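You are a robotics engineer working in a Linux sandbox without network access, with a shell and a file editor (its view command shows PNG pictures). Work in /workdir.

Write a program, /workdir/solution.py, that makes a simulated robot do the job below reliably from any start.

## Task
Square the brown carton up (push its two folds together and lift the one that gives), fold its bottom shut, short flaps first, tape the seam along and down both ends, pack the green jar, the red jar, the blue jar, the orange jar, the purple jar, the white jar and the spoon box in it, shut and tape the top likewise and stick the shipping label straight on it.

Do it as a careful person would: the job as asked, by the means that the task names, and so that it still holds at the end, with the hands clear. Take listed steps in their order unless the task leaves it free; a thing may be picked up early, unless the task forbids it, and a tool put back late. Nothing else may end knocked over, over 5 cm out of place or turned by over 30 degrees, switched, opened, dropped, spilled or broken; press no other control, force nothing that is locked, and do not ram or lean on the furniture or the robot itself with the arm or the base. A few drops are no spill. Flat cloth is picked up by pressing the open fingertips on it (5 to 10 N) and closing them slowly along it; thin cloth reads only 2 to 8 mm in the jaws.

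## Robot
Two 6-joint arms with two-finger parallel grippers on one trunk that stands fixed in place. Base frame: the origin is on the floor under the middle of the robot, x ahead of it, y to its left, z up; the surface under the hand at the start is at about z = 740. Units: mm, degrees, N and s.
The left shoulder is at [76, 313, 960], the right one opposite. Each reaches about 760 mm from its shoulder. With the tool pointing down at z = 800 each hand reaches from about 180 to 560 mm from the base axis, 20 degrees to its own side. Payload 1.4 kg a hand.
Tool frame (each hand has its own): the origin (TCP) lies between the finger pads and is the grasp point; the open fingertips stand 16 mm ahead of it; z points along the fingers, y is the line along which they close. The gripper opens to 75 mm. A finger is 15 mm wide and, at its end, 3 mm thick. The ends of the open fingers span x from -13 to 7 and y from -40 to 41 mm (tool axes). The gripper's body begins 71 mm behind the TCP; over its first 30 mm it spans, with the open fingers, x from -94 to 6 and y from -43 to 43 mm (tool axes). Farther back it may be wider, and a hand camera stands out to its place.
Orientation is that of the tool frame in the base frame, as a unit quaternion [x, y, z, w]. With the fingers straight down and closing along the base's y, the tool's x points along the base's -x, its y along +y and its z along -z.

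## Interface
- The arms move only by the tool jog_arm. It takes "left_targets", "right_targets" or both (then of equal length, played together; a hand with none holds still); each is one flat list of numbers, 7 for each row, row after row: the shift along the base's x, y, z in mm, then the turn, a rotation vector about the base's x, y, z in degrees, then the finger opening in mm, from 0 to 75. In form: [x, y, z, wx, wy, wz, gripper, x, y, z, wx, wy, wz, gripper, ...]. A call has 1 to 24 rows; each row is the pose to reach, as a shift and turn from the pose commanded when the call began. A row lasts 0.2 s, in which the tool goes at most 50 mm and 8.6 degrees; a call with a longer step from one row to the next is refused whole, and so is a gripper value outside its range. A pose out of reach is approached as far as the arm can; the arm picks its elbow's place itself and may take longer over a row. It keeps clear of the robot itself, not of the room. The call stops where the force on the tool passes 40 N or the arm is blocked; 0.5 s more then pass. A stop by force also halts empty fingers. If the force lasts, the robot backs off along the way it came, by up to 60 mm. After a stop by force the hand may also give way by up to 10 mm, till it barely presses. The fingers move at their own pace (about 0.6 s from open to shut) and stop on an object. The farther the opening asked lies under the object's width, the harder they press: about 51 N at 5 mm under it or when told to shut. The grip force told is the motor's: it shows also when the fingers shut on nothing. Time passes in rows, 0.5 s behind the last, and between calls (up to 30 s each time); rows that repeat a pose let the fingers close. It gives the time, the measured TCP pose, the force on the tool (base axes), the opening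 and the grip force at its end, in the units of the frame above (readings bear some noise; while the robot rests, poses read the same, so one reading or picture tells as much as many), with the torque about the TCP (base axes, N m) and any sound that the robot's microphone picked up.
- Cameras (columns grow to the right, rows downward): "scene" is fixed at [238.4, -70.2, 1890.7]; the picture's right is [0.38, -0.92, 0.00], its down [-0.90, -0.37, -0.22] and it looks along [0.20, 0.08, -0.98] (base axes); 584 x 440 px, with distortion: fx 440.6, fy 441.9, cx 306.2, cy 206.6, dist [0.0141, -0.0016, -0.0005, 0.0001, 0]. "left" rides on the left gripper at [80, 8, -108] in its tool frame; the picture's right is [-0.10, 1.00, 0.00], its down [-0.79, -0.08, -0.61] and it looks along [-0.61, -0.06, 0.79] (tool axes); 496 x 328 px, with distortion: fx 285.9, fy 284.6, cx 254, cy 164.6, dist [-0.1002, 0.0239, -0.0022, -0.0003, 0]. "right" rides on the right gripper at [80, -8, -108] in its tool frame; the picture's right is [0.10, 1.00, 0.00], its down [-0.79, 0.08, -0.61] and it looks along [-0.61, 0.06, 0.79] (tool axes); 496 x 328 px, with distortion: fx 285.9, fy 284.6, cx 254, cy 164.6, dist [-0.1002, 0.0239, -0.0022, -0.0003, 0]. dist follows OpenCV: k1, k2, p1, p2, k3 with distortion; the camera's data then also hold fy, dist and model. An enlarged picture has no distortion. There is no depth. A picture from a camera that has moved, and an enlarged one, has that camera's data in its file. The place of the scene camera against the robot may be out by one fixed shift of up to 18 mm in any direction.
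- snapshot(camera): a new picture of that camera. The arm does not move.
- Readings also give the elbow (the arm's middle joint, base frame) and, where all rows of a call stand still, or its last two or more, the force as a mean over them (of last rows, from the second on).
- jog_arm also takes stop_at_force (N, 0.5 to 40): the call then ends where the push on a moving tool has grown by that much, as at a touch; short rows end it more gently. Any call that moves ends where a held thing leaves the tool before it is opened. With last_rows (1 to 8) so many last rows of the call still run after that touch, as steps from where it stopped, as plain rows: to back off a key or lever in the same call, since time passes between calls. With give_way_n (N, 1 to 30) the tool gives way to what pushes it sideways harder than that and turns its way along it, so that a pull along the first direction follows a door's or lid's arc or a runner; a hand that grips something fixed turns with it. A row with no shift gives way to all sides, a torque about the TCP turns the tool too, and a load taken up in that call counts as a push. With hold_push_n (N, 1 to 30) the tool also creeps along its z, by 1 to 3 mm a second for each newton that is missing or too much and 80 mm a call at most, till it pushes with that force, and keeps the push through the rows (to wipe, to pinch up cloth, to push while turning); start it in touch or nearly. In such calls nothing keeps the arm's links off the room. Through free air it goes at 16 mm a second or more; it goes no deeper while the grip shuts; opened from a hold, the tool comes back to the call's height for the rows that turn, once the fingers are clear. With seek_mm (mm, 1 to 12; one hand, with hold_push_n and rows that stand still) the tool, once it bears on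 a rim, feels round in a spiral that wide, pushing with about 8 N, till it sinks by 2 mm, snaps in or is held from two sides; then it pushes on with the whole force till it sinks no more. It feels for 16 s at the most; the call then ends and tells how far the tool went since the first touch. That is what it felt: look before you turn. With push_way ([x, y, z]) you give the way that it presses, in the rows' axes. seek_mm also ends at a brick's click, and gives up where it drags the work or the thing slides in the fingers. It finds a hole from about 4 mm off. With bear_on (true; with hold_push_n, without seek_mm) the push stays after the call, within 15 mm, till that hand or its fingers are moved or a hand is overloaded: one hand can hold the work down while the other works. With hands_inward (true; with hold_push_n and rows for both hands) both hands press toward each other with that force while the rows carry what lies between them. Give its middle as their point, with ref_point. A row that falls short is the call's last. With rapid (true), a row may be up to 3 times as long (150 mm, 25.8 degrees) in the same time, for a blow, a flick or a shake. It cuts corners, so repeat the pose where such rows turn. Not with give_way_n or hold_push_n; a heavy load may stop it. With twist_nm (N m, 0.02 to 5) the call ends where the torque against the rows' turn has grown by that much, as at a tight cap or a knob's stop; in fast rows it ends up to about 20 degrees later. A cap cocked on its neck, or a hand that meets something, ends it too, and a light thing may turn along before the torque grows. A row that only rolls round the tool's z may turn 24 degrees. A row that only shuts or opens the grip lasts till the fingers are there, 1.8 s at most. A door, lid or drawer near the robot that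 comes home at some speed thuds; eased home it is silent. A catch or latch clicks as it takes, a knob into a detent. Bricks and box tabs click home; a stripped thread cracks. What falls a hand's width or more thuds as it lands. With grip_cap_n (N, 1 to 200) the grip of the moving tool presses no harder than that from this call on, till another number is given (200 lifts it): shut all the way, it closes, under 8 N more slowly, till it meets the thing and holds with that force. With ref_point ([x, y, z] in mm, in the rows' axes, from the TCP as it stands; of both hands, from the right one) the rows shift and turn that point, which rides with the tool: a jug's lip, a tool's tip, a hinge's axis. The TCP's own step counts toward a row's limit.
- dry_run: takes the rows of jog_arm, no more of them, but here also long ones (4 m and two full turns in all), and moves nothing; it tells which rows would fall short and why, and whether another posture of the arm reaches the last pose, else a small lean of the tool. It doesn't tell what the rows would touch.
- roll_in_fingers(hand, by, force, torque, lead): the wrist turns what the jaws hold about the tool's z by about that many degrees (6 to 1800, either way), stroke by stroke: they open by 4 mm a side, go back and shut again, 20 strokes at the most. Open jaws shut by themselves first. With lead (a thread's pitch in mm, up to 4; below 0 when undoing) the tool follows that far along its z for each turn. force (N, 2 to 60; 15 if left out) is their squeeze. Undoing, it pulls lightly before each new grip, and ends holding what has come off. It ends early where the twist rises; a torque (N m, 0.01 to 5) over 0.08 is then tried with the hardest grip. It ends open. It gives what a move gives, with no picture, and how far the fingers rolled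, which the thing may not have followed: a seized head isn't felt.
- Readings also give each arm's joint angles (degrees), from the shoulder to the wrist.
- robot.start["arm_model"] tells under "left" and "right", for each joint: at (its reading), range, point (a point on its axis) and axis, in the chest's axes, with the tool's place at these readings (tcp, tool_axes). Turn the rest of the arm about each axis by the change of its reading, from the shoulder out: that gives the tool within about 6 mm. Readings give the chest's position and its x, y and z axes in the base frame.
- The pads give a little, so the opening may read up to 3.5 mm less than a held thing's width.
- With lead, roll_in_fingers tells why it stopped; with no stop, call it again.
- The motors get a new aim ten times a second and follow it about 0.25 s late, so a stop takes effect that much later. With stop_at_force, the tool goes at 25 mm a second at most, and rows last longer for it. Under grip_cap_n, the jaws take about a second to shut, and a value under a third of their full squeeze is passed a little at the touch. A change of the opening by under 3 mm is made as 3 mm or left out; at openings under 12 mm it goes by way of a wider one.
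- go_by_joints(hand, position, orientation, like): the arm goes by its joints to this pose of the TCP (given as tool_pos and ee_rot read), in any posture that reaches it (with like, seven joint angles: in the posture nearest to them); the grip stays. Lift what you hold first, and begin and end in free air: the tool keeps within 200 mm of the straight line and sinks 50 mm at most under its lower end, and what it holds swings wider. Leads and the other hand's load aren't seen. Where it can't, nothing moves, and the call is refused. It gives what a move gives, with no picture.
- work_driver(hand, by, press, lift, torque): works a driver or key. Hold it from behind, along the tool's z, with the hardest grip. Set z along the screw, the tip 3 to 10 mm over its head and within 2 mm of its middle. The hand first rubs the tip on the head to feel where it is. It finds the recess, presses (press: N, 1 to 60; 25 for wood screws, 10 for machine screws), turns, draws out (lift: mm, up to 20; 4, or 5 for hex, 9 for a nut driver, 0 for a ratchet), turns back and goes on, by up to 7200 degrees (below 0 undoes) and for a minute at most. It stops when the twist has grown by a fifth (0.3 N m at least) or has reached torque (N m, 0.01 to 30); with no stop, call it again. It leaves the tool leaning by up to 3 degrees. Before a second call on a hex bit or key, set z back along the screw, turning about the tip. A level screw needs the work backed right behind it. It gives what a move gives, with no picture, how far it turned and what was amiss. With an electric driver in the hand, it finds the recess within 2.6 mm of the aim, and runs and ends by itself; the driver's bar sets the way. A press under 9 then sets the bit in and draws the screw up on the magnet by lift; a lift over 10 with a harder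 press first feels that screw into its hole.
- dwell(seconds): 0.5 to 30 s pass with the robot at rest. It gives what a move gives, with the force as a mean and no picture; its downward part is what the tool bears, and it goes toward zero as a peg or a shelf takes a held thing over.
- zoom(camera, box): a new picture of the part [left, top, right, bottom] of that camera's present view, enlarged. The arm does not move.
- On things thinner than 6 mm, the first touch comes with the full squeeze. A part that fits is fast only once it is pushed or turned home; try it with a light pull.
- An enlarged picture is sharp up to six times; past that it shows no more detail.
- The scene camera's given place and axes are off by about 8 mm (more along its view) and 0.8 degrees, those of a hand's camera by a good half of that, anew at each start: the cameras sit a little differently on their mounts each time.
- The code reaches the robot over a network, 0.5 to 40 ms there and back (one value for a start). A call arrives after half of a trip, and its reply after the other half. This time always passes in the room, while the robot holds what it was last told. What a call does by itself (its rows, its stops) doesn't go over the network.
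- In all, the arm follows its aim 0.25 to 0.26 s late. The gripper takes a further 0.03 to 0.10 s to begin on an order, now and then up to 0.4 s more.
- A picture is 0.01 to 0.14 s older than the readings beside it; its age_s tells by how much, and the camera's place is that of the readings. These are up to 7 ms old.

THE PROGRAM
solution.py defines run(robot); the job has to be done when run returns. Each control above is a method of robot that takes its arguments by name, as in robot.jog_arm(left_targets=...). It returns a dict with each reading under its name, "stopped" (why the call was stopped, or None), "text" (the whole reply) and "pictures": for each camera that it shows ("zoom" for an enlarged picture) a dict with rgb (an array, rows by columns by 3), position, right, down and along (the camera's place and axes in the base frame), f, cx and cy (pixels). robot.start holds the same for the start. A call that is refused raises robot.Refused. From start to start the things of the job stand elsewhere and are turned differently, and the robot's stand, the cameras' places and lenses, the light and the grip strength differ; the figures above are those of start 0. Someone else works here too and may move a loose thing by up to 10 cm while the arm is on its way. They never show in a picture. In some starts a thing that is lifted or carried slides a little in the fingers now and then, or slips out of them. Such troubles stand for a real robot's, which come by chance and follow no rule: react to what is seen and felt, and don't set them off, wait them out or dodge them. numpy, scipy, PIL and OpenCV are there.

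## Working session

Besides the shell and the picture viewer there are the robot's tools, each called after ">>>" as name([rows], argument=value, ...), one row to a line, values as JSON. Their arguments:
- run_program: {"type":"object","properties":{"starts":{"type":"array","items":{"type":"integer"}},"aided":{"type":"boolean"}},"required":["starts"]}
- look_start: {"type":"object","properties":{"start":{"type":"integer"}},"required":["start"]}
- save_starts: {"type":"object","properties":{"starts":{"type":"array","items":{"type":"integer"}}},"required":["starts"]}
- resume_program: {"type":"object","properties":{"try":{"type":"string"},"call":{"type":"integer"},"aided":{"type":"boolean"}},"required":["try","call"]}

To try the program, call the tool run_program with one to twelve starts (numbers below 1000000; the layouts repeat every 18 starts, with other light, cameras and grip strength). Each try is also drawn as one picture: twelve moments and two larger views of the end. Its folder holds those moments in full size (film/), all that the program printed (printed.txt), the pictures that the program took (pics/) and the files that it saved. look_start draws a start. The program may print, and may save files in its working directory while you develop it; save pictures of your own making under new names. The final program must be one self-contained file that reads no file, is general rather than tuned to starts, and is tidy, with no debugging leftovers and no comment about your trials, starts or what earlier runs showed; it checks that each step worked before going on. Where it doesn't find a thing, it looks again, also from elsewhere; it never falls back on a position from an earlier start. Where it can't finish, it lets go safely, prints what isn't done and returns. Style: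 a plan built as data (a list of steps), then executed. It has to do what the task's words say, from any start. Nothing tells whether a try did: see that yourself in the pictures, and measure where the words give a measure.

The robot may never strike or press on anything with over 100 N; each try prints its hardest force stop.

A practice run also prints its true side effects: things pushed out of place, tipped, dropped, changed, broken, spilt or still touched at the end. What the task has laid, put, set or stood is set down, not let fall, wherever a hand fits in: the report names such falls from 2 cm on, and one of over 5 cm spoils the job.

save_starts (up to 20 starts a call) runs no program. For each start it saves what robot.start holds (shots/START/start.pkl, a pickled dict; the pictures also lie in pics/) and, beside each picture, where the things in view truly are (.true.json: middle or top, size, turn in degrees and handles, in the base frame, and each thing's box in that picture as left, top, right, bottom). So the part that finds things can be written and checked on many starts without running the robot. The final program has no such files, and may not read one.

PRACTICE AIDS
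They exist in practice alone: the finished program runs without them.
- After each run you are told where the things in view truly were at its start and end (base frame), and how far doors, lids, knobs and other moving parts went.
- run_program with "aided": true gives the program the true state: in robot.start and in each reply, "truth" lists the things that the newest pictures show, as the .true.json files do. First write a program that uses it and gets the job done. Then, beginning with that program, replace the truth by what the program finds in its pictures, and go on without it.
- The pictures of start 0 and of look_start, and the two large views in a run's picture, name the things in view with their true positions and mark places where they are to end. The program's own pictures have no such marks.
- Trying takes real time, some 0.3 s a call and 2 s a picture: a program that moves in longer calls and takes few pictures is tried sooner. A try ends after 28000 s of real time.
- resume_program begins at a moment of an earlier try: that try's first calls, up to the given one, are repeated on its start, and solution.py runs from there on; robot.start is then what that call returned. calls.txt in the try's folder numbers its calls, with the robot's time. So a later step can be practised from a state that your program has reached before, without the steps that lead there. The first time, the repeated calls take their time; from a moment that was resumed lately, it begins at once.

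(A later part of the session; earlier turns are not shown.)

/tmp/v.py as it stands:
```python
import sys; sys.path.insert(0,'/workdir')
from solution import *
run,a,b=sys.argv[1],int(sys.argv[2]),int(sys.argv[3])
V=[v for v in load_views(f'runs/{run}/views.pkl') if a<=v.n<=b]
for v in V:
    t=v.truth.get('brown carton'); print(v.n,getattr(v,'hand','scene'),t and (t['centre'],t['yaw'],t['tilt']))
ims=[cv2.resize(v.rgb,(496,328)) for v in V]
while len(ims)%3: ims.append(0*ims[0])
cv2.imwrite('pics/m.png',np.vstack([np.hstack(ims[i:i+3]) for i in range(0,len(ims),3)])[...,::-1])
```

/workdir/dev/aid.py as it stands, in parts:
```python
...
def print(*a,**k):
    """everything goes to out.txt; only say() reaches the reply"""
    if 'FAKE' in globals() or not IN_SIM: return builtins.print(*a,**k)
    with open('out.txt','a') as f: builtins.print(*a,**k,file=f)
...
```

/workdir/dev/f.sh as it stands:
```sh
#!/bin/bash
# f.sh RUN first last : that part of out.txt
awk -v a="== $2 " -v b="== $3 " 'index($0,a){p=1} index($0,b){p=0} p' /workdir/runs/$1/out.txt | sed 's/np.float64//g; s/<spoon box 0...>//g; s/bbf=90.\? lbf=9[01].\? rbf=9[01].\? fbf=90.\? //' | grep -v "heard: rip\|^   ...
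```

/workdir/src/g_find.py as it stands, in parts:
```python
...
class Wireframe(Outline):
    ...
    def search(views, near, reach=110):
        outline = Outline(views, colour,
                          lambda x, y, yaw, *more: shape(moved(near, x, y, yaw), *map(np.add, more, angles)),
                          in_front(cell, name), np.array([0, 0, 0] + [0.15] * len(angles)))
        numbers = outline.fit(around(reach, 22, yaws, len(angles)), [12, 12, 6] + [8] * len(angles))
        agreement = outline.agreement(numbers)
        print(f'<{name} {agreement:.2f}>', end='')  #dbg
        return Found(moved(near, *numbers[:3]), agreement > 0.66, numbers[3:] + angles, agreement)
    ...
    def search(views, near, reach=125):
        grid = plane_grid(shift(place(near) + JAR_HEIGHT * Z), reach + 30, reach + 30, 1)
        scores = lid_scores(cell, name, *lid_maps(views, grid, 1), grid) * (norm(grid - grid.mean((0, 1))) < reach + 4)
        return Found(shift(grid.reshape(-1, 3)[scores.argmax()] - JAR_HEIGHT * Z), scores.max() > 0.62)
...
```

```bash
cd /workdir; grep -B5 -A14 "left the tool" runs/064_start51/out.txt | grep -v "^   at" | cut -c1-200 | head -70; grep -B4 -A6 "\] \['stopped in row 8" runs/064_start23/out.txt runs/064_start20/out.txt -h | cut -c1-170
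```

```text
<carton 0.91>after [np.float64(739.5), np.float64(738.6), np.float64(739.6), np.float64(738.7)]
gauge[-5.6 -0.  -0.1] gre[-1 1] red[2 -1] blu[-0 0] ora[-0 -1] pur[-0 0] whi[-1 1] spo[1 0] fla[2 -1] gun[0 -0] lab[-2 0] yaw[-0.1  0.2  0.9 -0.7]
== 3 square the carton up [call 221 t=315 real 358 cpu 34 mem 284]
<carton 0.91><spoon box 0.00><tape gun 0.98>park 26 [323 -504 769] [28]
<tape gun 0.98>gun check True [-0 -1 0]
[243] ['stopped in row 8 (right hand): the held thing left the tool; the commanded pose is now the measured one']
square the carton up: stopped in row 8 (right hand): the held thing left the tool; the commanded pose is now the measured one
     lw=2? rw=2 [424 -54 742] y-71 t0
renewed right [-0.2  1.1  1.1] [-0.2 -0.2  0.1] [-0.5 -0.  -0. ] [-0.1  0.  -0.2]
<carton 0.94><spoon box 0.00><tape gun 0.98>park 27 [323 -504 769] [28]
<tape gun 0.98>gun check True [-0 -1 0]
[273] held lifted [-1 0 -2][-1 0 -2] w 21.9
[276] held carried [-2 -0 -1][-1 -1 -2] w 21.9
[278] down |R p[351 -491 751] e[1 -1 1] F[-0.8 -0.5 -3.4] w22
<tape gun 0.98>strayed 0 [293] squeezed(1,) |L p[435 53 748] e[7 -10 5] F[  3.9 -17.1  -0. ] w0 |R p[511 -291 749] e[-6 6 -1] F[-4.2 16.5  2.4] w36
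     lw=2 rw=2 [438 -51 743] y-74 t1
[294] squeezed(2, 3, 4) |L p[432 58 747] e[4 -6 3] F[  2.6 -12.5   1.7] w0 |R p[509 -282 816] e[-1 -4 -4] F[-3.5 12.   2.8] w35
     lw=2 rw=2 [435 -46 762] y-74 t11
[295] squeezed(3, 2, 1, 0) |L p[427 62 744] e[-0 -2 1] F[-0.2  0.4  0.9] w0 |R p[516 -298 749] e[-1 -1 -0] F[-0.1  0.2  1.3] w34
     lw=2 rw=2 [435 -49 742] y-73 t0
--
[653] held lifted [-5 -2 27] t0 w 46.0
[656] held carried [-4 3 28] t0 w 46.0
[658] down |L p[609 251 784] e[-1 -4 0] F[ 3.2  2.2 -2.9] w46
pack green jar Hold(lean=24, offset=0, depth=10) 2.11 1.77
item check True [1. 1. 0.]
[671] ['stopped in row 9 (left hand): the held thing left the tool; the commanded pose is now the measured one']
pack the green jar: stopped in row 9 (left hand): the held thing left the tool; the commanded pose is now the measured one
     lw=88 rw=88? bbf=90? lbf=90? rbf=90? fbf=90? ltf=-50 rtf=-50 [491 -48 787] y-81 t90
[673] ['stopped in row 1 (left hand): the held thing left the tool; the commanded pose is now the measured one']
pack the green jar: stopped in row 1 (left hand): the held thing left the tool; the commanded pose is now the measured one
     lw=88 rw=88? bbf=90? lbf=90? rbf=90? fbf=90? ltf=-50 rtf=-50 [491 -48 787] y-81 t90
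renewed left [ 4.3  1.6 -1.4] [ 0.4 -0.1  0.2] [ 1.1  0.6 -0.1] [ 0.3 -0.3  0.1]
<box 0.65 skew -2>seen [-50 0 -51 2]<spoon box 0.00>   box [422 -60 789] [99] err [2 -1 -2] yaw -0.1     lw=88? rw=88 bbf=90? lbf=90? rbf=90? fbf=90? ltf=-50 rtf=-50 [491 -48 787] y-81 t90
pack the green jar: the green jar is not to be seen
     lw=88? rw=88 bbf=90? lbf=90? rbf=90? fbf=90? ltf=-50 rtf=-50 [491 -48 787] y-81 t90
<box 0.65 skew -1>seen [-50 -0 -51 2]<spoon box 0.00>   box [422 -60 789] [99] err [2 -1 -2] yaw -0.1     lw=88? rw=88 bbf=90? lbf=90? rbf=90 fbf=90? ltf=-50 rtf=-50 [491 -48 787] y-81 t90
pack the green jar: the green jar is not to be seen
     lw=88? rw=88 bbf=90? lbf=90? rbf=90? fbf=90? ltf=-50 rtf=-50 [491 -48 787] y-81 t90
<box 0.64 skew -2>seen [-50 -0 -52 2]<spoon box 0.00>   box [423 -60 789] [99] err [1 -2 -2] yaw -0.1     lw=88? rw=88 bbf=90? lbf=90? rbf=90? fbf=90? ltf=-50 rtf=-50 [491 -48 787] y-81 t90
pack the green jar: the green jar is not to be seen
   packed g[80 24 28]t0
== 10 pack the red jar [call 592 t=1037 real 1245 cpu 112 mem 284]
pack red jar Hold(lean=24, offset=0, depth=10) 1.84 1.77
item check True [0. 2. 0.]
[602] ['stopped in row 8 (left hand): the held thing left the tool; the commanded pose is now the measured one']
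pack the red jar: stopped in row 8 (left hand): the held thing left the tool; the commanded pose is now the measured one
   at play:526 < move:495 < pick_up:1648 < take_item:2424 < pack_item:2483 < pack:2831 < attempt:2915 [602]
     lw=88 rw=88? bbf=90? lbf=90? rbf=90? fbf=90? ltf=-50 rtf=-50 [468 -25 787] y-92 t90
renewed left [-0.3 -1.  -0.2] [ 0.2 -0.1  0.1] [-0.   0.  -0.3] [0. 0. 0.]
<box 0.64 skew -2>seen [-50 -1 -51 0]<spoon box 0.00>   box [394 -23 789] [89] err [3 1 -2] yaw 0.7     lw=88? rw=88 bbf=90? lbf=90? rbf=90? fbf=90? ltf=-50 rtf=-50 [468 
pack red jar Hold(lean=24, offset=0, depth=10) 1.88 1.77
--
[690] held carried [-1 -1 25] t0 w 45.0
[692] down |L p[356 220 781] e[-0 0 2] F[ 1.3 -2.8 -5.6] w45
pack orange jar Hold(lean=8, offset=0, depth=10) 2.21 1.75
item check True [1. 0. 0.]
[705] ['stopped in row 8 (left hand): the held thing left the tool; the commanded pose is now the measured one']
pack the orange jar: stopped in row 8 (left hand): the held thing left the tool; the commanded pose is now the measured one
   at play:526 < move:495 < pick_up:1648 < take_item:2424 < pack_item:2483 < pack:2831 < attempt:2915 [705]
     lw=88 rw=88? bbf=90? lbf=90 rbf=90? fbf=90? ltf=-50 rtf=-50? [470 -25 787] y-92 t90
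renewed left [1.9 0.6 0.9] [ 0.  -0.   0.1] [-0.3  0.1 -0.5] [0.  0.2 0. ]
<box 0.61 skew -1>seen [-50 -2 -52 -2]<spoon box 0.00>   box [397 -22 789] [89] err [3 -0 -2] yaw 0.2     lw=88? rw=88 bbf=90? lbf=90? rbf=90? fbf=90? ltf=-50 rtf=-50 [47
pack orange jar Hold(lean=8, offset=0, depth=10) 2.17 1.75
--
   packed g[84 38 28]t0 r[85 -26 28]t0 b[26 30 27]t8 o[31 -31 28]t9
== 13 pack the purple jar [call 748 t=1447 real 1748 cpu 220 mem 285]
pack purple jar Hold(lean=8, offset=0, depth=10) 2.23 1.84
item check True [ 1. -1.  0.]
[758] ['stopped in row 8 (left hand): the held thing left the tool; the commanded pose is now the measured one']
pack the purple jar: stopped in row 8 (left hand): the held thing left the tool; the commanded pose is now the measured one
   at play:526 < move:495 < pick_up:1648 < take_item:2424 < pack_item:2483 < pack:2831 < attempt:2915 [758]
     lw=88 rw=88? bbf=90? lbf=90 rbf=90? fbf=90? ltf=-50 rtf=-50? [411 42 787] y-89 t90
renewed left [-0.7 -0.1  0.2] [ 0.1 -0.2  0.4] [ 0.2  0.1 -0. ] [ 0.1 -0.1  0.4]
<box 0.65 skew -1>seen [-50 -2 -50 -1]<spoon box 0.00>   box [338 38 789] [92] err [2 -1 -2] yaw 0.7     lw=88 rw=88? bbf=90? lbf=90? rbf=90? fbf=90? ltf=-50 rtf=-50 [411
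pack purple jar Hold(lean=8, offset=0, depth=10) 2.23 1.84
```

```bash
cd /workdir; cat dev/v.py; ls runs/064_start51/ | head -30; tail -5 runs/064_start51/printed.txt | cut -c1-600; python3 dev/v.py 064_start51:664:700
```

```text
import sys; sys.path.insert(0,'/workdir')
from solution import *
ims=[]
for spec in sys.argv[1:]:
    run,a,b=spec.split(':')
    for v in load_views(f'runs/{run}/views.pkl'):
        if int(a)<=v.n<=int(b):
            im=cv2.resize(v.rgb,(496,328)); im=np.uint8(np.clip(im*min(2,235/np.percentile(im,99)),0,255))
            cv2.putText(im,f'{run[4:]} {v.n} {getattr(v,"hand","scene")}',(4,14),0,0.5,(255,255,0)); ims.append(im)
while len(ims)%3: ims.append(0*ims[0])
cv2.imwrite('pics/m.png',np.vstack([np.hstack(ims[i:i+3]) for i in range(0,len(ims),3)])[...,::-1])
calls.txt
film
film.png
out.txt
pics
printed.txt
solution.py
state_0.pkl
state_1.pkl
state_2.pkl
state_3.pkl
state_4.pkl
state_5.pkl
state_6.pkl
state_7.pkl
state_8.pkl
state_9.pkl
views.pkl
FAILED 9 pack the green jar ['stopped in row 8 (right hand): the held thing left the tool;', 'the left arm cannot reach', 'the left arm cannot reach', 'stopped in row 9 (left hand): the held thing left the tool; ', 'stopped in row 1 (left hand): the held thing left the tool; ', 'the green jar is not to be seen', 'the green jar is not to be seen', 'the green jar is not to be seen']
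```

```bash
cd /workdir; cat src/e_sight.py | sed -n 1,199p
```

```text
# ---------------------------------------------------------------------------------------------
# Seeing with the hand cameras
# ---------------------------------------------------------------------------------------------

GRIPPER_PLATE = np.hstack(choices(x=(-94, 7), y=(-70, 70), z=(-67, -80)))


def camera_pose(picture):
    pose = shift(picture['position'])
    pose[:3, :3] = Rotation.from_matrix(np.transpose([picture[axis] for axis in ('right', 'down', 'along')])).as_matrix()
    return pose


def corners(solid):
    """Points (..., n, 3) whose hull is the solid."""
    around = np.arange(11, 360, 22.5 if solid.rounding else 90).repeat(2)
    outward = vec(cos(around), sin(around), np.resize([1, -1], len(around)))
    rounding = solid.rounding * (X + Y)
    return at(solid.pose[..., None, :, :], np.sign(outward) * (solid.half - rounding) + outward * rounding)


def paint(canvas, pixels, ink):
    cv2.fillConvexPoly(canvas, cv2.convexHull(np.int32(pixels * 16)), ink, shift=4)


def grown(mask, radius):
    return cv2.dilate(mask, cv2.getStructuringElement(cv2.MORPH_ELLIPSE, (2 * radius + 1,) * 2))


class View:
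    """One picture, freed of distortion, and where it was taken from. `clear` is 0 where the robot is in the way."""

    def __init__(self, picture):
        self.pose = self.reading = camera_pose(picture)
        self.focus, self.centre = vec(picture['f'], picture['fy']), vec(picture['cx'], picture['cy'])
        lens = np.vstack([np.c_[np.diag(self.focus), self.centre], Z])
        rgb = np.asarray(picture['rgb'], 'uint8')
        pixels, _ = cv2.initUndistortRectifyMap(lens, np.array(picture['dist'], float), None, lens,
                                                rgb.shape[1::-1], cv2.CV_32FC2)
        self.rgb = cv2.remap(rgb, pixels, None, cv2.INTER_CUBIC, borderMode=cv2.BORDER_REPLICATE)
        self.clear = np.ones(rgb.shape[:2], 'float32')

    def hide(self, hulls, margin):
        self.clear = self.clear * (1 - grown(self.covered(hulls), margin))

    def hide_balls(self, balls, margin):
        balls = balls[at(inv(self.pose), balls[:, :3])[:, 2] > 40]
        self.hide(corners(Solid(shift(balls[:, :3]), balls[:, None, 3:] + 6)), margin)

    def project(self, points):
        """The pixels (column, row) of points; those behind the camera land far outside the picture."""
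        local = (points - place(self.pose)) @ self.pose[:3, :3]
        flat = local[..., :2] / np.maximum(local[..., 2:], np.abs(local[..., :2]).max(-1, keepdims=True) / 20)
        return flat * self.focus + self.centre

    def sample(self, image, points):
        """The values of an image of this view at a grid (rows, columns, 3) of points; 0 out of sight."""
        return cv2.remap(image, self.project(points).astype('float32'), None, cv2.INTER_LINEAR)

    def covered(self, hulls):
        """1 where the picture shows the hull of any of these sets of points."""
        mask = np.zeros(self.rgb.shape[:2], 'uint8')
        for points in hulls:
            if (at(inv(self.pose), points)[:, 2] > 0).any():
                paint(mask, self.project(points), 1)
        return mask

    def tints(self):
        """Each pixel's tint: the logarithms of red to green, green to blue and brightness, less the table's."""
        red, green, blue = np.log(cv2.GaussianBlur(np.float32(self.rgb), (0, 0), 0.7) + 4).transpose(2, 0, 1)
        tints = np.dstack([red - green, green - blue, (red + green + blue) / 12])
        clear = self.clear[::4, ::4]
        pixels, table = tints[::4, ::4][clear == clear.max()], np.zeros(3)
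        for reach in (0.14, 0.1, 0.1):
            apart = norm(pixels[:, :2] - table[:2])
            grey = pixels[apart <= max(reach, apart.min())]
            table = np.median(grey[grey[:, 2] >= np.percentile(grey[:, 2], 85) - 0.12], 0)
        return np.float32(tints - table)

    def edges(self):
        """Each pixel's edge, as a vector at twice the angle of its gradient and of length 1 if plain, and `clear`."""
        down, right = np.gradient(self.tints() * np.float32([1, 1, 4]), axis=(0, 1))
        edges = ((right + 1j * down) ** 2).sum(-1)
        edges = cv2.GaussianBlur(np.float32(np.dstack([edges.real, edges.imag, np.abs(edges)])), (0, 0), 1.2)
        return np.dstack([edges[..., :2] / (edges[..., 2:] + 0.05 ** 2), self.clear])

    def trace(self, edges, lines):
        """For even rows of points (n, ..., k, 3): how well an edge runs along each, and its share of the line in pixels."""
        pixels = self.project(lines)
        step = (pixels[..., 1:2, :] - pixels[..., :1, :]) @ (1, 1j)
        found = self.sample(edges, lines.reshape(len(lines), -1, 3)).reshape(lines.shape)
        return -(found[..., :2] @ (1, 1j) * np.exp(-2j * np.angle(step))).real, np.minimum(np.abs(step), 40) * found[..., 2]


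class HandView(View):
    def __init__(self, arm, picture):
        super().__init__(picture)
        self.hand, self.joints = arm.hand, arm.joints
        finger = FINGER_EDGES * vec(1, 1.3, 1) + arm.width / 2 * Y
        self.hide((at(arm.reading, part) for part in (finger, finger * vec(1, -1, 1), GRIPPER_PLATE)), 11)
        self.pose = self.corrected(arm.errors)

    def corrected(self, errors):
        """The camera's true pose, given the errors of its arm."""
        return (true_pose(self.hand, self.joints, errors) @ inv(forward(self.hand, self.joints))
                @ self.reading @ twist(errors[..., CAMERA]))


def overview(cell):
    """A view from the fixed camera above the table."""
    view = View(cell.call('snapshot', camera='scene')['pictures']['scene'])
    view.pose = cell.scene_error @ view.reading
    for arm in cell.arms.values():
        view.hide_balls(arm.balls(arm.pose), 2)
    return view


def plane_grid(frame, half_x, half_y, step):
    """A grid of points on a frame's x-y plane, laid out as seen from above with x upward."""
    x, y = np.arange(half_x, -half_x - 1e-6, -step), np.arange(half_y, -half_y - 1e-6, -step)
    return at(frame, vec(x[:, None], y, 0))


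def camera_ways(cell, hand, targets, distances):
    """Free tool poses that show one of the targets above the fingertips, and the camera's poses there."""
    c = choices(target=range(len(targets)), distance=distances, azimuth=range(-120, 121, 20),
                slope=(30, 42, 54, 66, 78), roll=range(-90, 91, 30))
    targets = np.asarray(targets, float)[c.target.astype(int)]
    cameras = (shift(targets) @ rot(Z, c.azimuth) @ rot(Y, c.slope - 90) @ shift(0, 0, c.distance)
               @ rot(Z, 90 + c.roll) @ rot(X, 180 - 13))
    poses = cameras @ inv(cell.arms[hand].mount)
    joint, free = cell.room(hand, poses, 75)
    shoulder_loaded = flex(hand, inverse(hand, poses[:, 0]))[:, 1] > PLAY[1] + 0.05
    good = (joint > 6) & (free > 25) & shoulder_loaded
    good[good] = arms_apart(arm_balls(hand, poses[good, 0], 75), cell.arms[OTHER[hand]].balls()) > 30
    return poses[good, 0], cameras[good, 0]


def take_view(cell, hand, pose=None):
    if pose is not None:
        cell.travel(hand, pose, 75)
    cell.call('dwell', seconds=0.5)
    view = HandView(cell.arms[hand], cell.call('snapshot', camera=hand)['pictures'][hand])
    view.hide_balls(cell.arms[OTHER[hand]].balls(), 11)
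    return view


def take_views(cell, hand, poses):
    """Views from all these poses, the nearest first."""
    arm, poses, views = cell.arms[hand], list(poses), []
    while poses:
        poses.sort(key=lambda pose: -np.abs(arm.joints_for(pose) - arm.joints).max())
        views.append(take_view(cell, hand, poses.pop()))
    return views


def in_sight(arm, cameras, points):
    """How well (0 to 1) each of the points lies inside the free part of the picture from each camera pose."""
    inside = cv2.distanceTransform(np.pad(np.uint8(arm.sight.clear), 1), cv2.DIST_L2, 3)
    return arm.sight.sample(np.minimum(inside / 20, 1), at(arm.sight.pose @ inv(cameras)[:, None], points))


def scan(cell, hand, points, count):
    """Views that between them show all the points from high above."""
    poses, cameras = camera_ways(cell, hand, points[::len(points) // 20], (320, 420))
    lines = place(cameras)[:, None] - points
    worth = in_sight(cell.arms[hand], cameras, points) * unit(lines)[..., 2] ** 4 * np.minimum(1, 400 / norm(lines)) ** 2
    picks = []
    for _ in range(count):
        picks.append(np.exp(-3 * (worth + worth[picks].sum(0))).sum(-1).argmin())
    return take_views(cell, hand, poses[picks])


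def sight_room(cell, hand, eyes, target, name):
    """The room round the lines from these eyes to a target, past everything but the named thing."""
    lines = np.pad(target + (eyes - target)[:, None] * np.linspace(0.1, 0.9, 17)[:, None], ((0, 0), (0, 0), (0, 1)))
    return np.minimum(gap(lines, cell.solids('table', name)), gap_between(lines, cell.arms[OTHER[hand]].balls()) / 3)


def look(cell, hand, points, distance, name=None, unlike=()):
    """A steep view of the points, past everything but the named thing, from another side than the views `unlike`."""
    arm, target = cell.arms[hand], (points.min(0) + points.max(0)) / 2
    targets = target + vec(0, 0.25, 0.5)[:, None] * (WORK - 100 * SIDE[hand] * Y - target) * (X + Y)
    for count in (1, 3):
        poses, cameras = camera_ways(cell, hand, targets[:count], distance * vec(1, 1.15, 1.35, 1.6, 1.9))
        if len(poses) > 8:
            break
    expect(len(poses), f'the {hand} camera cannot get there')
    lines = place(cameras) - target
    costs = (2 * norm(lines) / distance - atan2(lines[:, 2], norm(lines[:, :2])) / 30
             - np.minimum(sight_room(cell, hand, place(cameras), target, name), 25) / 8
             - 8 * in_sight(arm, cameras, points).mean(-1) + np.abs(arm.joints_for(poses) - arm.joints).max(-1) / 80)
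    for view in unlike:
        costs += np.maximum(0, 3 - 5 * norm(unit(lines) - unit(place(view.pose) - target)))
    return take_view(cell, hand, poses[costs.argmin()])
```

View /workdir/pics/m.png

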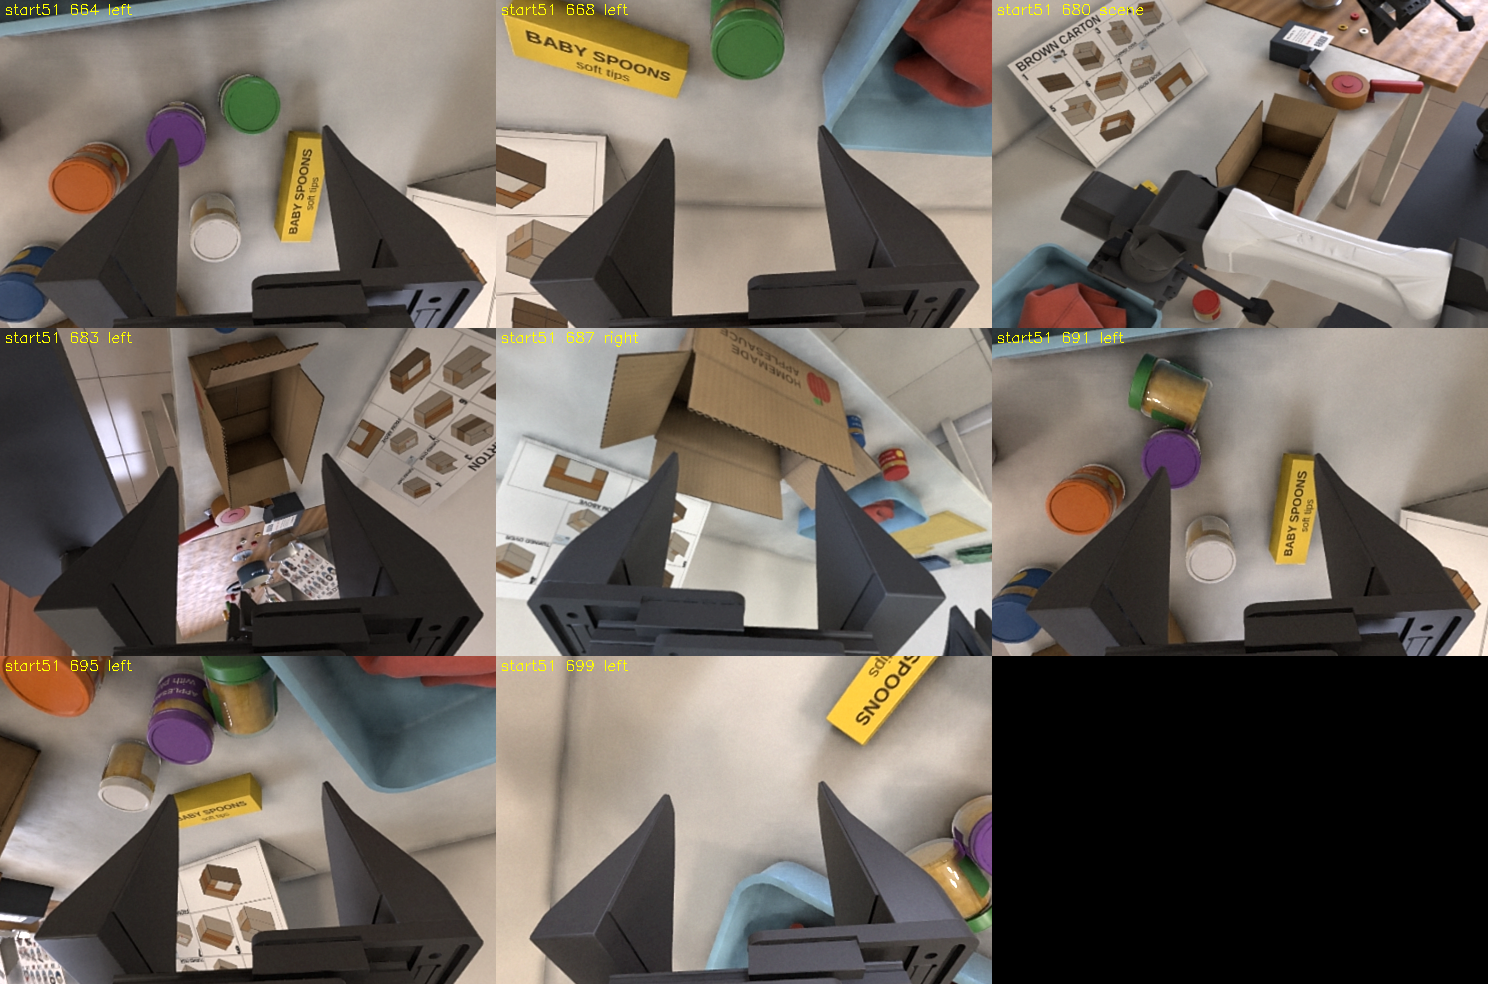

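```bash
cd /workdir; W=150 dev/f.sh 064_start39 3 4 | head -60
```

```text
== 3 square the carton up [call 233 t=337 real 379 cpu 37 mem 297]
<carton 0.85>move blue jar left Hold(lean=0, offset=0, depth=18.0) 2.19 2.19 [455 350 786]
item check True [1. 0. 0.]
[254] held lifted [1 -1 26] t0 w 45.6
[257] held carried [0 -1 27] t0 w 45.6
[259] down |L p[454 350 772] e[-1 -0 2] F[ 0.   0.6 -2.5] w46
strayed 0 [272] squeezed(1,) |L p[297 319 745] e[-2 -5 2] F[  0.4 -17.5   0.9] w0 |R p[310 -35 753] e[7 9 4] F[-1.4 18.6 -4.5] w36
     lw=2 rw=2? [268 216 742] y-95 t0
[273] squeezed(2, 3, 4) |L p[289 287 764] e[-10 -37 20] F[-0.  -0.5  0.7] w0 |R p[318 19 834] e[14 44 14] F[-0.2  1.5 -0.2] w34
     lw=3 rw=2? [266 193 742] y-95 t0
square the carton up: a fingertip slipped over the fold
     lw=3 rw=2? [266 193 742] y-95 t0
<carton 0.94><tape gun 0.98>park 16 [291 -318 769] [56]
<tape gun 0.98>gun check True [0 1 0]
[302] held lifted [-3 -1 -1][-2 -1 -2] w 21.8
[305] held carried [-3 1 -0][-1 2 -2] w 21.8
[307] down |R p[308 -293 751] e[0 0 1] F[-0.3 -0.6 -2.1] w22
<tape gun 0.96>strayed 0 [322] squeezed(1,) |L p[296 294 745] e[0 -5 2] F[  0.2 -17.6  -0.3] w0 |R p[311 -60 750] e[4 9 2] F[-1.1 17.2 -1. ] w36
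     lw=3 rw=3? [261 190 742] y-93 t0
[323] squeezed(2, 3, 4) |L p[295 297 746] e[-1 -3 3] F[ -0.5 -13.7  -1.7] w0 |R p[311 -50 813] e[3 -1 -5] F[-0.6 10.8  6. ] w36
     lw=17 rw=3? lbf=-5 [262 192 751] y-92 t7
[324] squeezed(5, 6, 7) |L p[292 281 777] e[-4 -17 8] F[0.3 0.9 1.9] w0 |R p[316 2 864] e[4 16 5] F[ 0.1 -0.4  0.9] w34
     lw=2 rw=3? [260 182 742] y-92 t0
[325] squeezed(8, 9) |L p[287 191 779] e[-1 -8 8] F[-0.1 -2.  -1.6] w0 |R p[309 -58 884] e[2 10 3] F[ 0.2 -1.   1.8] w34
     lw=2 rw=3? [260 182 742] y-92 t0
[326] squeezed(10, 11) |L p[286 193 753] e[-2 -8 10] F[-0.3 -1.2 -1.7] w0 |R p[314 17 885] e[1 8 2] F[-0.1 -0.4  0.2] w34
     lw=2 rw=3? [260 182 742] y-92 t0
[333] held |L p[286 193 753] e[-2 -8 10] F[-0.1 -0.3 -1.3] w0 |R p[314 13 875] e[1 3 -3] F[ 0.1 -0.3  0. ] w34
     lw=2 rw=3? [260 182 742] y-92 t0
[358] over |L p[297 301 873] e[1 0 -1] F[-0.2 -0.1  0.1] w0 |R p[318 66 821] e[-0 -5 -3] F[ 0.  -0.1 -0.6] w34
     lw=2 rw=3? [260 182 742] y-92 t0
[359] released |L p[298 303 870] e[1 0 -1] F[-0.2 -0.1  0.1] w0 |R p[306 -37 937] e[-0 -0 -1] F[ 0.2 -1.   2.9] w34
     lw=2 rw=3? [260 182 742] y-92 t0
     lw=2 rw=3? [260 182 742] y-92 t0
<box 0.08 skew -1><carton 0.95><carton 0.95><carton 0.42><carton 0.26><box 0.19 skew -0><carton 0.87><carton 0.88><carton 0.89><carton 0.57>square the
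     lw=2 rw=3? [260 182 742] y-92 t0
<box 0.09 skew 0><carton 0.84><carton 0.83><carton 0.87><carton 0.52>strayed 0 [400] squeezed(1,) |L p[300 285 746] e[-2 -6 2] F[ -0.  -16.8   1.8] w0
     lw=3 rw=3? [262 181 742] y-91 t0
[401] squeezed(2, 3, 4) |L p[292 256 763] e[-9 -35 20] F[-0.2 -0.6  0.8] w0 |R p[311 -17 835] e[16 42 14] F[-0.4  3.1 -3.2] w34
     lw=3 rw=3? [262 166 742] y-91 t0
square the carton up: a fingertip slipped over the fold
     lw=3 rw=3? [262 166 742] y-91 t0
<carton 0.87>strayed 0 [421] squeezed(1,) |L p[303 269 748] e[-3 -5 3] F[ -0.2 -17.8  -0.2] w0 |R p[304 -86 752] e[5 9 2] F[-0.1 16.9 -0.4] w36
     lw=3 rw=3? [264 165 743] y-91 t1
[422] squeezed(2, 3, 4) |L p[302 272 749] e[-5 -3 4] F[ -0.5 -14.4  -2.6] w0 |R p[305 -77 814] e[5 -2 -5] F[-0.2 11.2  7.4] w36
     lw=16 rw=3? lbf=-3 [264 166 751] y-90 t5
[423] squeezed(5, 6, 7) |L p[301 257 777] e[-5 -16 9] F[0.6 2.1 3.4] w0 |R p[307 -20 864] e[6 16 5] F[0.1 0.1 0.3] w34
     lw=2 rw=3? [264 157 742] y-90 t0
[424] squeezed(8, 9) |L p[302 190 779] e[-3 -9 8] F[0.3 0.2 0.7] w0 |R p[305 -55 883] e[5 11 3] F[ 0.  -1.2  2. ] w34
     lw=2 rw=3? [264 157 742] y-90 t0
[425] squeezed(10, 11) |L p[301 194 752] e[-4 -7 9] F[ 0.3  0.  -0.4] w0 |R p[305 21 885] e[3 9 2] F[-0.2  0.2 -0.9] w34
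     lw=2 rw=3? [264 157 742] y-90 t0
[432] held |L p[301 194 752] e[-4 -7 9] F[ 0.2 -0.  -0.5] w0 |R p[306 17 875] e[4 5 -2] F[ 0.   0.2 -1.5] w34
     lw=2 rw=3? [264 157 742] y-90 t0
[455] over |L p[307 301 872] e[1 -0 -1] F[-0.3  1.3  1.3] w0 |R p[302 70 822] e[-0 -5 -3] F[ 0.2  0.2 -1.3] w34
     lw=2 rw=3? [264 157 742] y-90 t0
[456] released |L p[308 303 870] e[1 -0 -1] F[-0.2  1.3  1.3] w0 |R p[298 -35 937] e[1 -1 -1] F[ 0.2 -0.9  2.1] w34
     lw=2 rw=3? [264 157 742] y-90 t0
     lw=2 rw=3? [264 157 742] y-90 t0
<box 0.06 skew 1><carton 0.93><carton 0.57><carton 0.57><carton 0.27>square the carton up: the carton is not square
```

```bash
cd /workdir; W=220 dev/f.sh 064_start24 2 3 | head -30; sed -n 120,179p src/h_survey.py
```

```text
<tape gun 0.99><label feeder 0.98>green jar 0.79 red jar 0.65 blue jar 0.86 orange jar 0.93 purple jar 0.78 white jar 0.64 == 2 feel the height of the table [call 140 t=215 real 282 cpu 32 mem 287]
[142] ['stopped in row 4 (left hand): the force on the tool passed its limit at 54 N (the readings are from after the stop); the commanded pose is now the mea']
feel the height of the table: stopped in row 4 (left hand): the force on the tool passed its limit at 54 N (the readings are from after the stop); the commanded pose is now the measured one
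     lw=2 rw=2? [373 5 742] y-90 t0
renewed left [ 5.5  1.5 -1.6] [ 0.4 -1.4  0.1] [ 0.7  0.3 -0.4] [ 0.3 -0.3  0.2]
[150] ['stopped in row 4 (left hand): the force on the tool passed its limit at 64 N (the readings are from after the stop); the commanded pose is now the mea']
feel the height of the table: stopped in row 4 (left hand): the force on the tool passed its limit at 64 N (the readings are from after the stop); the commanded pose is now the measured one
     lw=2 rw=2? [373 5 742] y-90 t0
renewed left [ 8.9 -1.3 -2.2] [ 0.8 -0.7 -0.1] [ 0.5  0.  -0. ] [-0.1 -0.4  0.1]
[158] ['stopped in row 4 (left hand): the force on the tool passed its limit at 55 N (the readings are from after the stop); the commanded pose is now the mea']
feel the height of the table: stopped in row 4 (left hand): the force on the tool passed its limit at 55 N (the readings are from after the stop); the commanded pose is now the measured one
     lw=2 rw=2? [373 5 742] y-90 t0
renewed left [ 4.7  1.9 -1.2] [ 0.5 -0.7  0.2] [0.9 0.5 0.5] [ 0.2 -0.1  0.1]
friction 0.9 touch left [299.4 158.3 738.5]
friction 0.6 touch left [499.9 180.7 736.8]
friction 0.6 touch right [ 299.7 -400.5  738.7]
friction 0.3 touch right [ 518.6 -218.9  736.3]
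<carton 0.93>after [(739.4), (739.1), (739.2), (738.9)]
gauge[ 8.1 -1.8  0.2] gre[1 0] red[2 -1] blu[-1 -0] ora[-20 51] pur[-2 1] whi[0 -1] spo[-0 0] fla[3 -3] gun[0 0] lab[-1 -1] yaw[-0.3 -0.2 -0.2 -0.1]

def survey(cell):
    """Finds the tape gun, the label, the goods and what else stands near them."""
    middle = flat_middle(cell)
    cell.set_thing(GUN, shift(middle + GUN_GUESS + GUN_LEVEL * Z))
    find_gun(cell)
    cell.set_thing(FEEDER, shift(middle + LABEL_GUESS + LABEL_LEVEL * Z))
    find_label(cell)
    cell.table = np.array([(near_edge(cell, cell.survey.views), middle[1] - 200),
                           (place(cell.board)[0] + 120, middle[1] + 540)])
    region = on_table(*cell.table.mean(0))
    points = plane_grid(region, *np.diff(cell.table, axis=0)[0] / 2, 30).reshape(-1, 3)
    bare = gap(np.c_[points, 0 * points[:, 0]][:, None], cell.solids('table', 'unknown')) > 15
    views = scan(cell, 'left', points[bare] + JAR_HEIGHT * Z, 8)
    cell.go_home('left')
    grid = plane_grid(region @ shift(0, 0, JAR_HEIGHT), 320, 400, 2)
    rounds, tints = lid_maps(cell.survey.views + views, grid, 2)
    for name in ITEMS[:-1]:
        scores = lid_scores(cell, name, rounds, tints, grid)
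        print(name, round(scores.max(), 2), end=' ')  #dbg
        cell.set_thing(name, shift(grid.reshape(-1, 3)[scores.argmax()] - JAR_HEIGHT * Z))
        if scores.max() < 0.5:
            find_item(cell, name)
    found = item_search(cell, SPOON_BOX)(views, region, 330)
    cell.set_thing(SPOON_BOX, found.pose)
    if not found.sure:
        find_item(cell, SPOON_BOX)
    cell.things['clutter'] = map_clutter(cell, views)
    points = np.vstack([cell.points(name) for name in (FEEDER, *ITEMS)])[:, :2]
    cell.table = np.array([(near_edge(cell, cell.survey.views + views), points[:, 1].min()), points.max(0) + 25])
    del cell.things['unknown']


def touch_table(cell, hand, wish):
    """Presses the fingertips lightly on a bare spot near the wished one, and tells the joints' readings there."""
    c = choices(x=range(200, 620, 20), y=range(-500, 501, 20))
    spots = on_table(c.x, c.y, atan2(c.y - BASE[hand][1], c.x - BASE[hand][0]))
    costs = np.where(cell.inside_table(place(spots)) > 25, norm(place(spots) - wish) / 150, np.inf)
    above, near = cell.choose(hand, spots @ shift(0, 0, vec(70, 5)) @ DOWN @ shift(-TOUCH_POINT), 0, costs).way
    cell.travel(hand, above, 0)
    cell.move(speed=15, hold=1, **{hand: Aim(near)})
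    friction = max(0, -cell.felt(hand)[2])
    print('friction', round(friction, 1), end=' ')  #dbg
    expect(cell.press(hand, -Z, friction + 5, most=20) < 20, 'the fingertips did not meet the table')
    joints = cell.arms[hand].joints
    print('touch', hand, at(cell.arms[hand].pose, TOUCH_POINT))  #dbg
    cell.move(speed=20, **{hand: Aim(above)})
    return hand, joints


def feel_table(cell):
    """Touches the table near and far with each hand, which settles the heights of the fingertips."""
    touches = []
    for hand in HANDS:
        touches += [touch_table(cell, hand, flat_middle(cell) + vec(x, -SIDE[hand] * y, 0))
                    for x, y in ((-110, 220), (150, 130))]
        cell.go_home(hand)
    settle(cell, touches)
    cell.survey = None
    print('after', [at(true_pose(h, j, cell.arms[h].errors), TOUCH_POINT)[2].round(1) for h, j in touches])  #dbg
```

```bash
cd /workdir; python3 - <<'E'
import glob,re
for f in sorted(glob.glob('runs/06[234]*/out.txt')):
    o=[]
    for l in open(f):
        m=re.search(r'held (lifted|carried) \[(-?\d+) (-?\d+) (-?\d+)\] t(\d+)(\??)',l)
        if m: o.append((m[1][0],*map(int,m.groups()[1:5]),m[6]))
    odd=[x for x in o if (abs(x[3]-27)>3 and abs(x[3]-16)>3) or abs(x[1])>5 or abs(x[2])>4 or x[4]>10]
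    print(f[5:16],len(o),odd)
E
grep -h "^   packed" runs/063_start{19,27,30}/out.txt runs/064_start{24,25,26,20,23}/out.txt | awk 'NF>=22' | cut -c1-200; cat src/d_carton.py; sed -n 60,132p src/b_arm.py
```

```text
062_start1/ 18 [('c', -1, 2, 31, 1, ''), ('c', 0, 0, 23, 1, '')]
062_start12 0 []
062_start14 0 []
062_start15 2 []
062_start16 0 []
062_start17 16 []
062_start4/ 4 []
062_start6/ 0 []
063_start19 18 []
063_start21 2 []
063_start22 0 []
063_start27 18 []
063_start28 0 []
063_start29 4 []
063_start30 21 []
063_start31 4 []
063_start32 0 []
063_start33 0 []
064_start20 18 []
064_start23 20 [('c', 3, -1, 23, 1, '')]
064_start24 16 []
064_start25 22 [('l', -9, 4, 12, 0, ''), ('c', -8, 2, 16, 9, '')]
064_start26 16 [('l', 3, -2, 8, 14, ''), ('c', 3, -2, 7, 12, '')]
064_start34 0 []
064_start35 22 []
064_start36 6 []
064_start39 2 []
064_start51 2 []
   packed g[84 31 28]t0 r[83 -28 28]t0 b[34 23 28]t3 o[34 -38 28]t4 p[-11 33 24]t0 w[-11 -25 25]t0 s[-72 -1 16]t0
   packed g[85 35 28]t0 r[85 -30 28]t0 b[37 36 28]t0 o[36 -26 28]t2 p[-10 34 24]t0 w[-11 -29 25]t0 s[-68 2 16]t0
   packed g[84 39 28]t0 r[85 -21 28]t0 b[35 36 28]t2 o[33 -23 28]t9 p[-10 25 24]t0 w[-24 -29 27]t7 s[-73 2 16]t0
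   packed g[86 33 28]t0 r[85 -31 28]t0 b[35 31 28]t2 o[36 -28 28]t2 p[-11 30 24]t0 w[-10 -29 25]t0 s[-75 3 16]t0
   packed g[85 32 28]t0 r[82 -29 28]t0 b[38 43 28]t0 o[35 -28 28]t0 p[-13 33 24]t0 w[-12 -23 25]t0 s[-72 11 16]t0
# ---------------------------------------------------------------------------------------------
# The carton's shape
# ---------------------------------------------------------------------------------------------

LONG, SHORT, CARD, FLAP = 220, 150, 3.5, 75
LONG_WALL, SHORT_WALL = 91, 84
HALF_FLAT = LONG_WALL / 2 + FLAP
FLAT_HEIGHT, FLAT_ANGLE, OVERFOLD = 12.5, 2, 134
CREASE_TORQUE = 1.55
SHORT_FLAPS, LONG_FLAPS = (0, 2), (1, 3)
UPRIGHT, SHUT = (0, 0, 0, 0), (90, 90, 90, 90)
LYING = shift(0, 0, SHORT / 2 + CARD) @ rot(Z, 90) @ rot(X, 90)


def right_fold(angle):
    """The rising fold of a sleeve that lies on a long wall, whose middle is the origin."""
    return vec(0, -LONG / 2 - SHORT * cos(angle), CARD + SHORT * sin(angle))


def sleeve_solids(base, angle):
    """The four sides, flaps included, of a lying sleeve that is opened by this angle."""
    low, top = base @ shift(0, -LONG / 2, CARD), base @ shift(right_fold(angle))
    across = shift(0, LONG, 0)
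    return [block(low, (-HALF_FLAT, 0, -CARD), (HALF_FLAT, LONG, 0)),
            block(top, (-HALF_FLAT, 0, 0), (HALF_FLAT, LONG, CARD)),
            block(low @ rot(X, -angle), (-HALF_FLAT, -SHORT, -CARD), (HALF_FLAT, 0, 0)),
            block(low @ across @ rot(X, -angle), (-HALF_FLAT, -SHORT, 0), (HALF_FLAT, 0, CARD))]


def hinge(box, side):
    """The frame of an upper flap's crease: x along it, y inward, z along the unfolded flap.

    A box's frame lies in its middle, x along the seam, z up; side 0 is the one at +x.
    """
    out, up = (SHORT, LONG_WALL) if side in LONG_FLAPS else (LONG, SHORT_WALL)
    return box @ rot(Z, 90 * side) @ shift(out / 2, 0, up / 2) @ rot(Z, 90)


def flap_solid(box, side, angle):
    half = (LONG if side in LONG_FLAPS else SHORT) / 2 - CARD
    return block(hinge(box, side) @ rot(X, -np.asarray(angle)), (-half, -CARD, 0), (half, 0, FLAP))


def wall_solid(box, side):
    half, height = (LONG / 2, LONG_WALL) if side in LONG_FLAPS else (SHORT / 2, SHORT_WALL)
    return block(hinge(box, side), (-half, -CARD, -height), (half, 0, 0))


def box_solids(box, upper=UPRIGHT, lower=UPRIGHT):
    return ([flap_solid(box, side, upper[side]) for side in range(4)]
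            + [wall_solid(box, side) for side in range(4)]
            + [flap_solid(box @ rot(X, 180), side, lower[side]) for side in range(4)])


def extent(flaps):
    """How far one end of the box, with its flaps at these angles, reaches from the middle."""
    return LONG_WALL / 2 + max(CARD, FLAP * cos(flaps[1]), FLAP * cos(flaps[3]))


def box_outline(above, below):
    """Points, as balls, all over a box that reaches this far above and below its middle."""
    grid = choices(x=np.linspace(-1, 1, 7), y=np.linspace(-1, 1, 5), z=np.linspace(-1, 1, 7))
    points = np.hstack(grid)
    x, y, z = points[(np.abs(points) == 1).any(-1)].T
    return vec(x * (LONG / 2 + CARD), y * (SHORT / 2 + CARD), (above - below + z * (above + below)) / 2, 0)

def joint_room(joints):
    """Degrees left before the nearest joint limit; a nearly straight elbow counts as one."""
    room = np.minimum(joints - JOINT_LOW, JOINT_HIGH - joints)
    return np.minimum(room.min(-1), (joints[..., 2] - 22) / 2)


def joint_torques(hand, frames, point, force, link=5):
    """What a force at a point of this link does to each joint, in N mm."""
    torques = [(along(frame, axis) * np.cross(point - place(frame), force)).sum(-1) * (n <= link)
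               for n, (frame, axis) in enumerate(zip(frames, joint_axes(hand)))]
    return vec(*torques)


def flex(hand, joints):
    """How far the arm's own weight bends the joints beyond their readings."""
    frames = link_frames(hand, joints)
    torque = sum(joint_torques(hand, frames, at(frames[link], middle), -weight * Z, link)
                 for link, weight, middle in LINK_WEIGHTS) / 1000
    return FLEX_PER_NM * torque + PLAY * np.tanh(torque / 0.1)


def finger_shape():
    """Balls that fill one finger, its inner face at y = 0; the first two are its tip."""
    return np.array([(x, thick / 2, TIP - depth, thick / 2)
                     for depth, thick, back in FINGER_PROFILE
                     for x in np.linspace(7 - thick / 2, back + thick / 2, 2 + int(depth ** 0.5 / 2.4))])


def finger_edges():
    """Points along the four edges of one finger."""
    depths, thick, back = np.array(FINGER_PROFILE).T
    return np.array([(x, y, TIP - depth) for depth in range(0, 72, 4)
                     for x in (7, np.interp(depth, depths, back)) for y in (0, np.interp(depth, depths, thick))])


FINGER, FINGER_EDGES = finger_shape(), finger_edges()
HAND_BODY = np.array(
    [(x, y, -80, 14) for x in (-81, -56, -31, -6) for y in (-29, 0, 29)]
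    + [(x, y, z, 2) for x in (-93, 6) for y in (-41, 41) for z in (-72, -90)]
    + [(-44, 0, z, 29) for z in (-110, -145, -180)] + [(-85, 0, -104, 14)]
    + [(x, 0, -127, 8) for x in (0, 20, 40, 60)] + [(90, 0, -125, 24)], float)
LINK_SHAPES = {1: np.array([(0, 0, z, 42) for z in (90, 180, 264)], float),
               2: np.array([(-60, 0, z, 42) for z in (10, 70, 130, 190, 245)], float),
               3: np.array([(-40, 0, 30, 38), (-65, 0, 74, 40)], float)}
LINK_MARGIN = 26


def finger_balls(opening, first=0):
    """Both fingers in the tool frame, from ball number `first` on."""
    one = FINGER[first:] + np.asarray(opening, float)[..., None, None] * vec(0, 0.5, 0, 0)
    return np.concatenate([one, one * vec(1, -1, 1, 1)], -2)


def body_balls(hand, joints):
    """The arm and the hand without its fingers."""
    frames = link_frames(hand, joints)
    parts = [carried(frames[link], shape) for link, shape in LINK_SHAPES.items()]
    return np.concatenate(parts + [carried(frames[5] @ shift(WRIST_TO_TCP), HAND_BODY)], -2)


def arm_balls(hand, pose, opening):
    fingers = carried(pose, finger_balls(opening))
    return np.concatenate([body_balls(hand, inverse(hand, pose)), fingers], -2)


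def arms_apart(a, b):
    """The room between the balls of two arms; the robot itself keeps a margin round their links."""
    links = sum(map(len, LINK_SHAPES.values()))
    to_links = np.minimum(gap_between(a[..., :links, :], b), gap_between(a, b[..., :links, :]))
    return np.minimum(gap_between(a, b), to_links - LINK_MARGIN)
```

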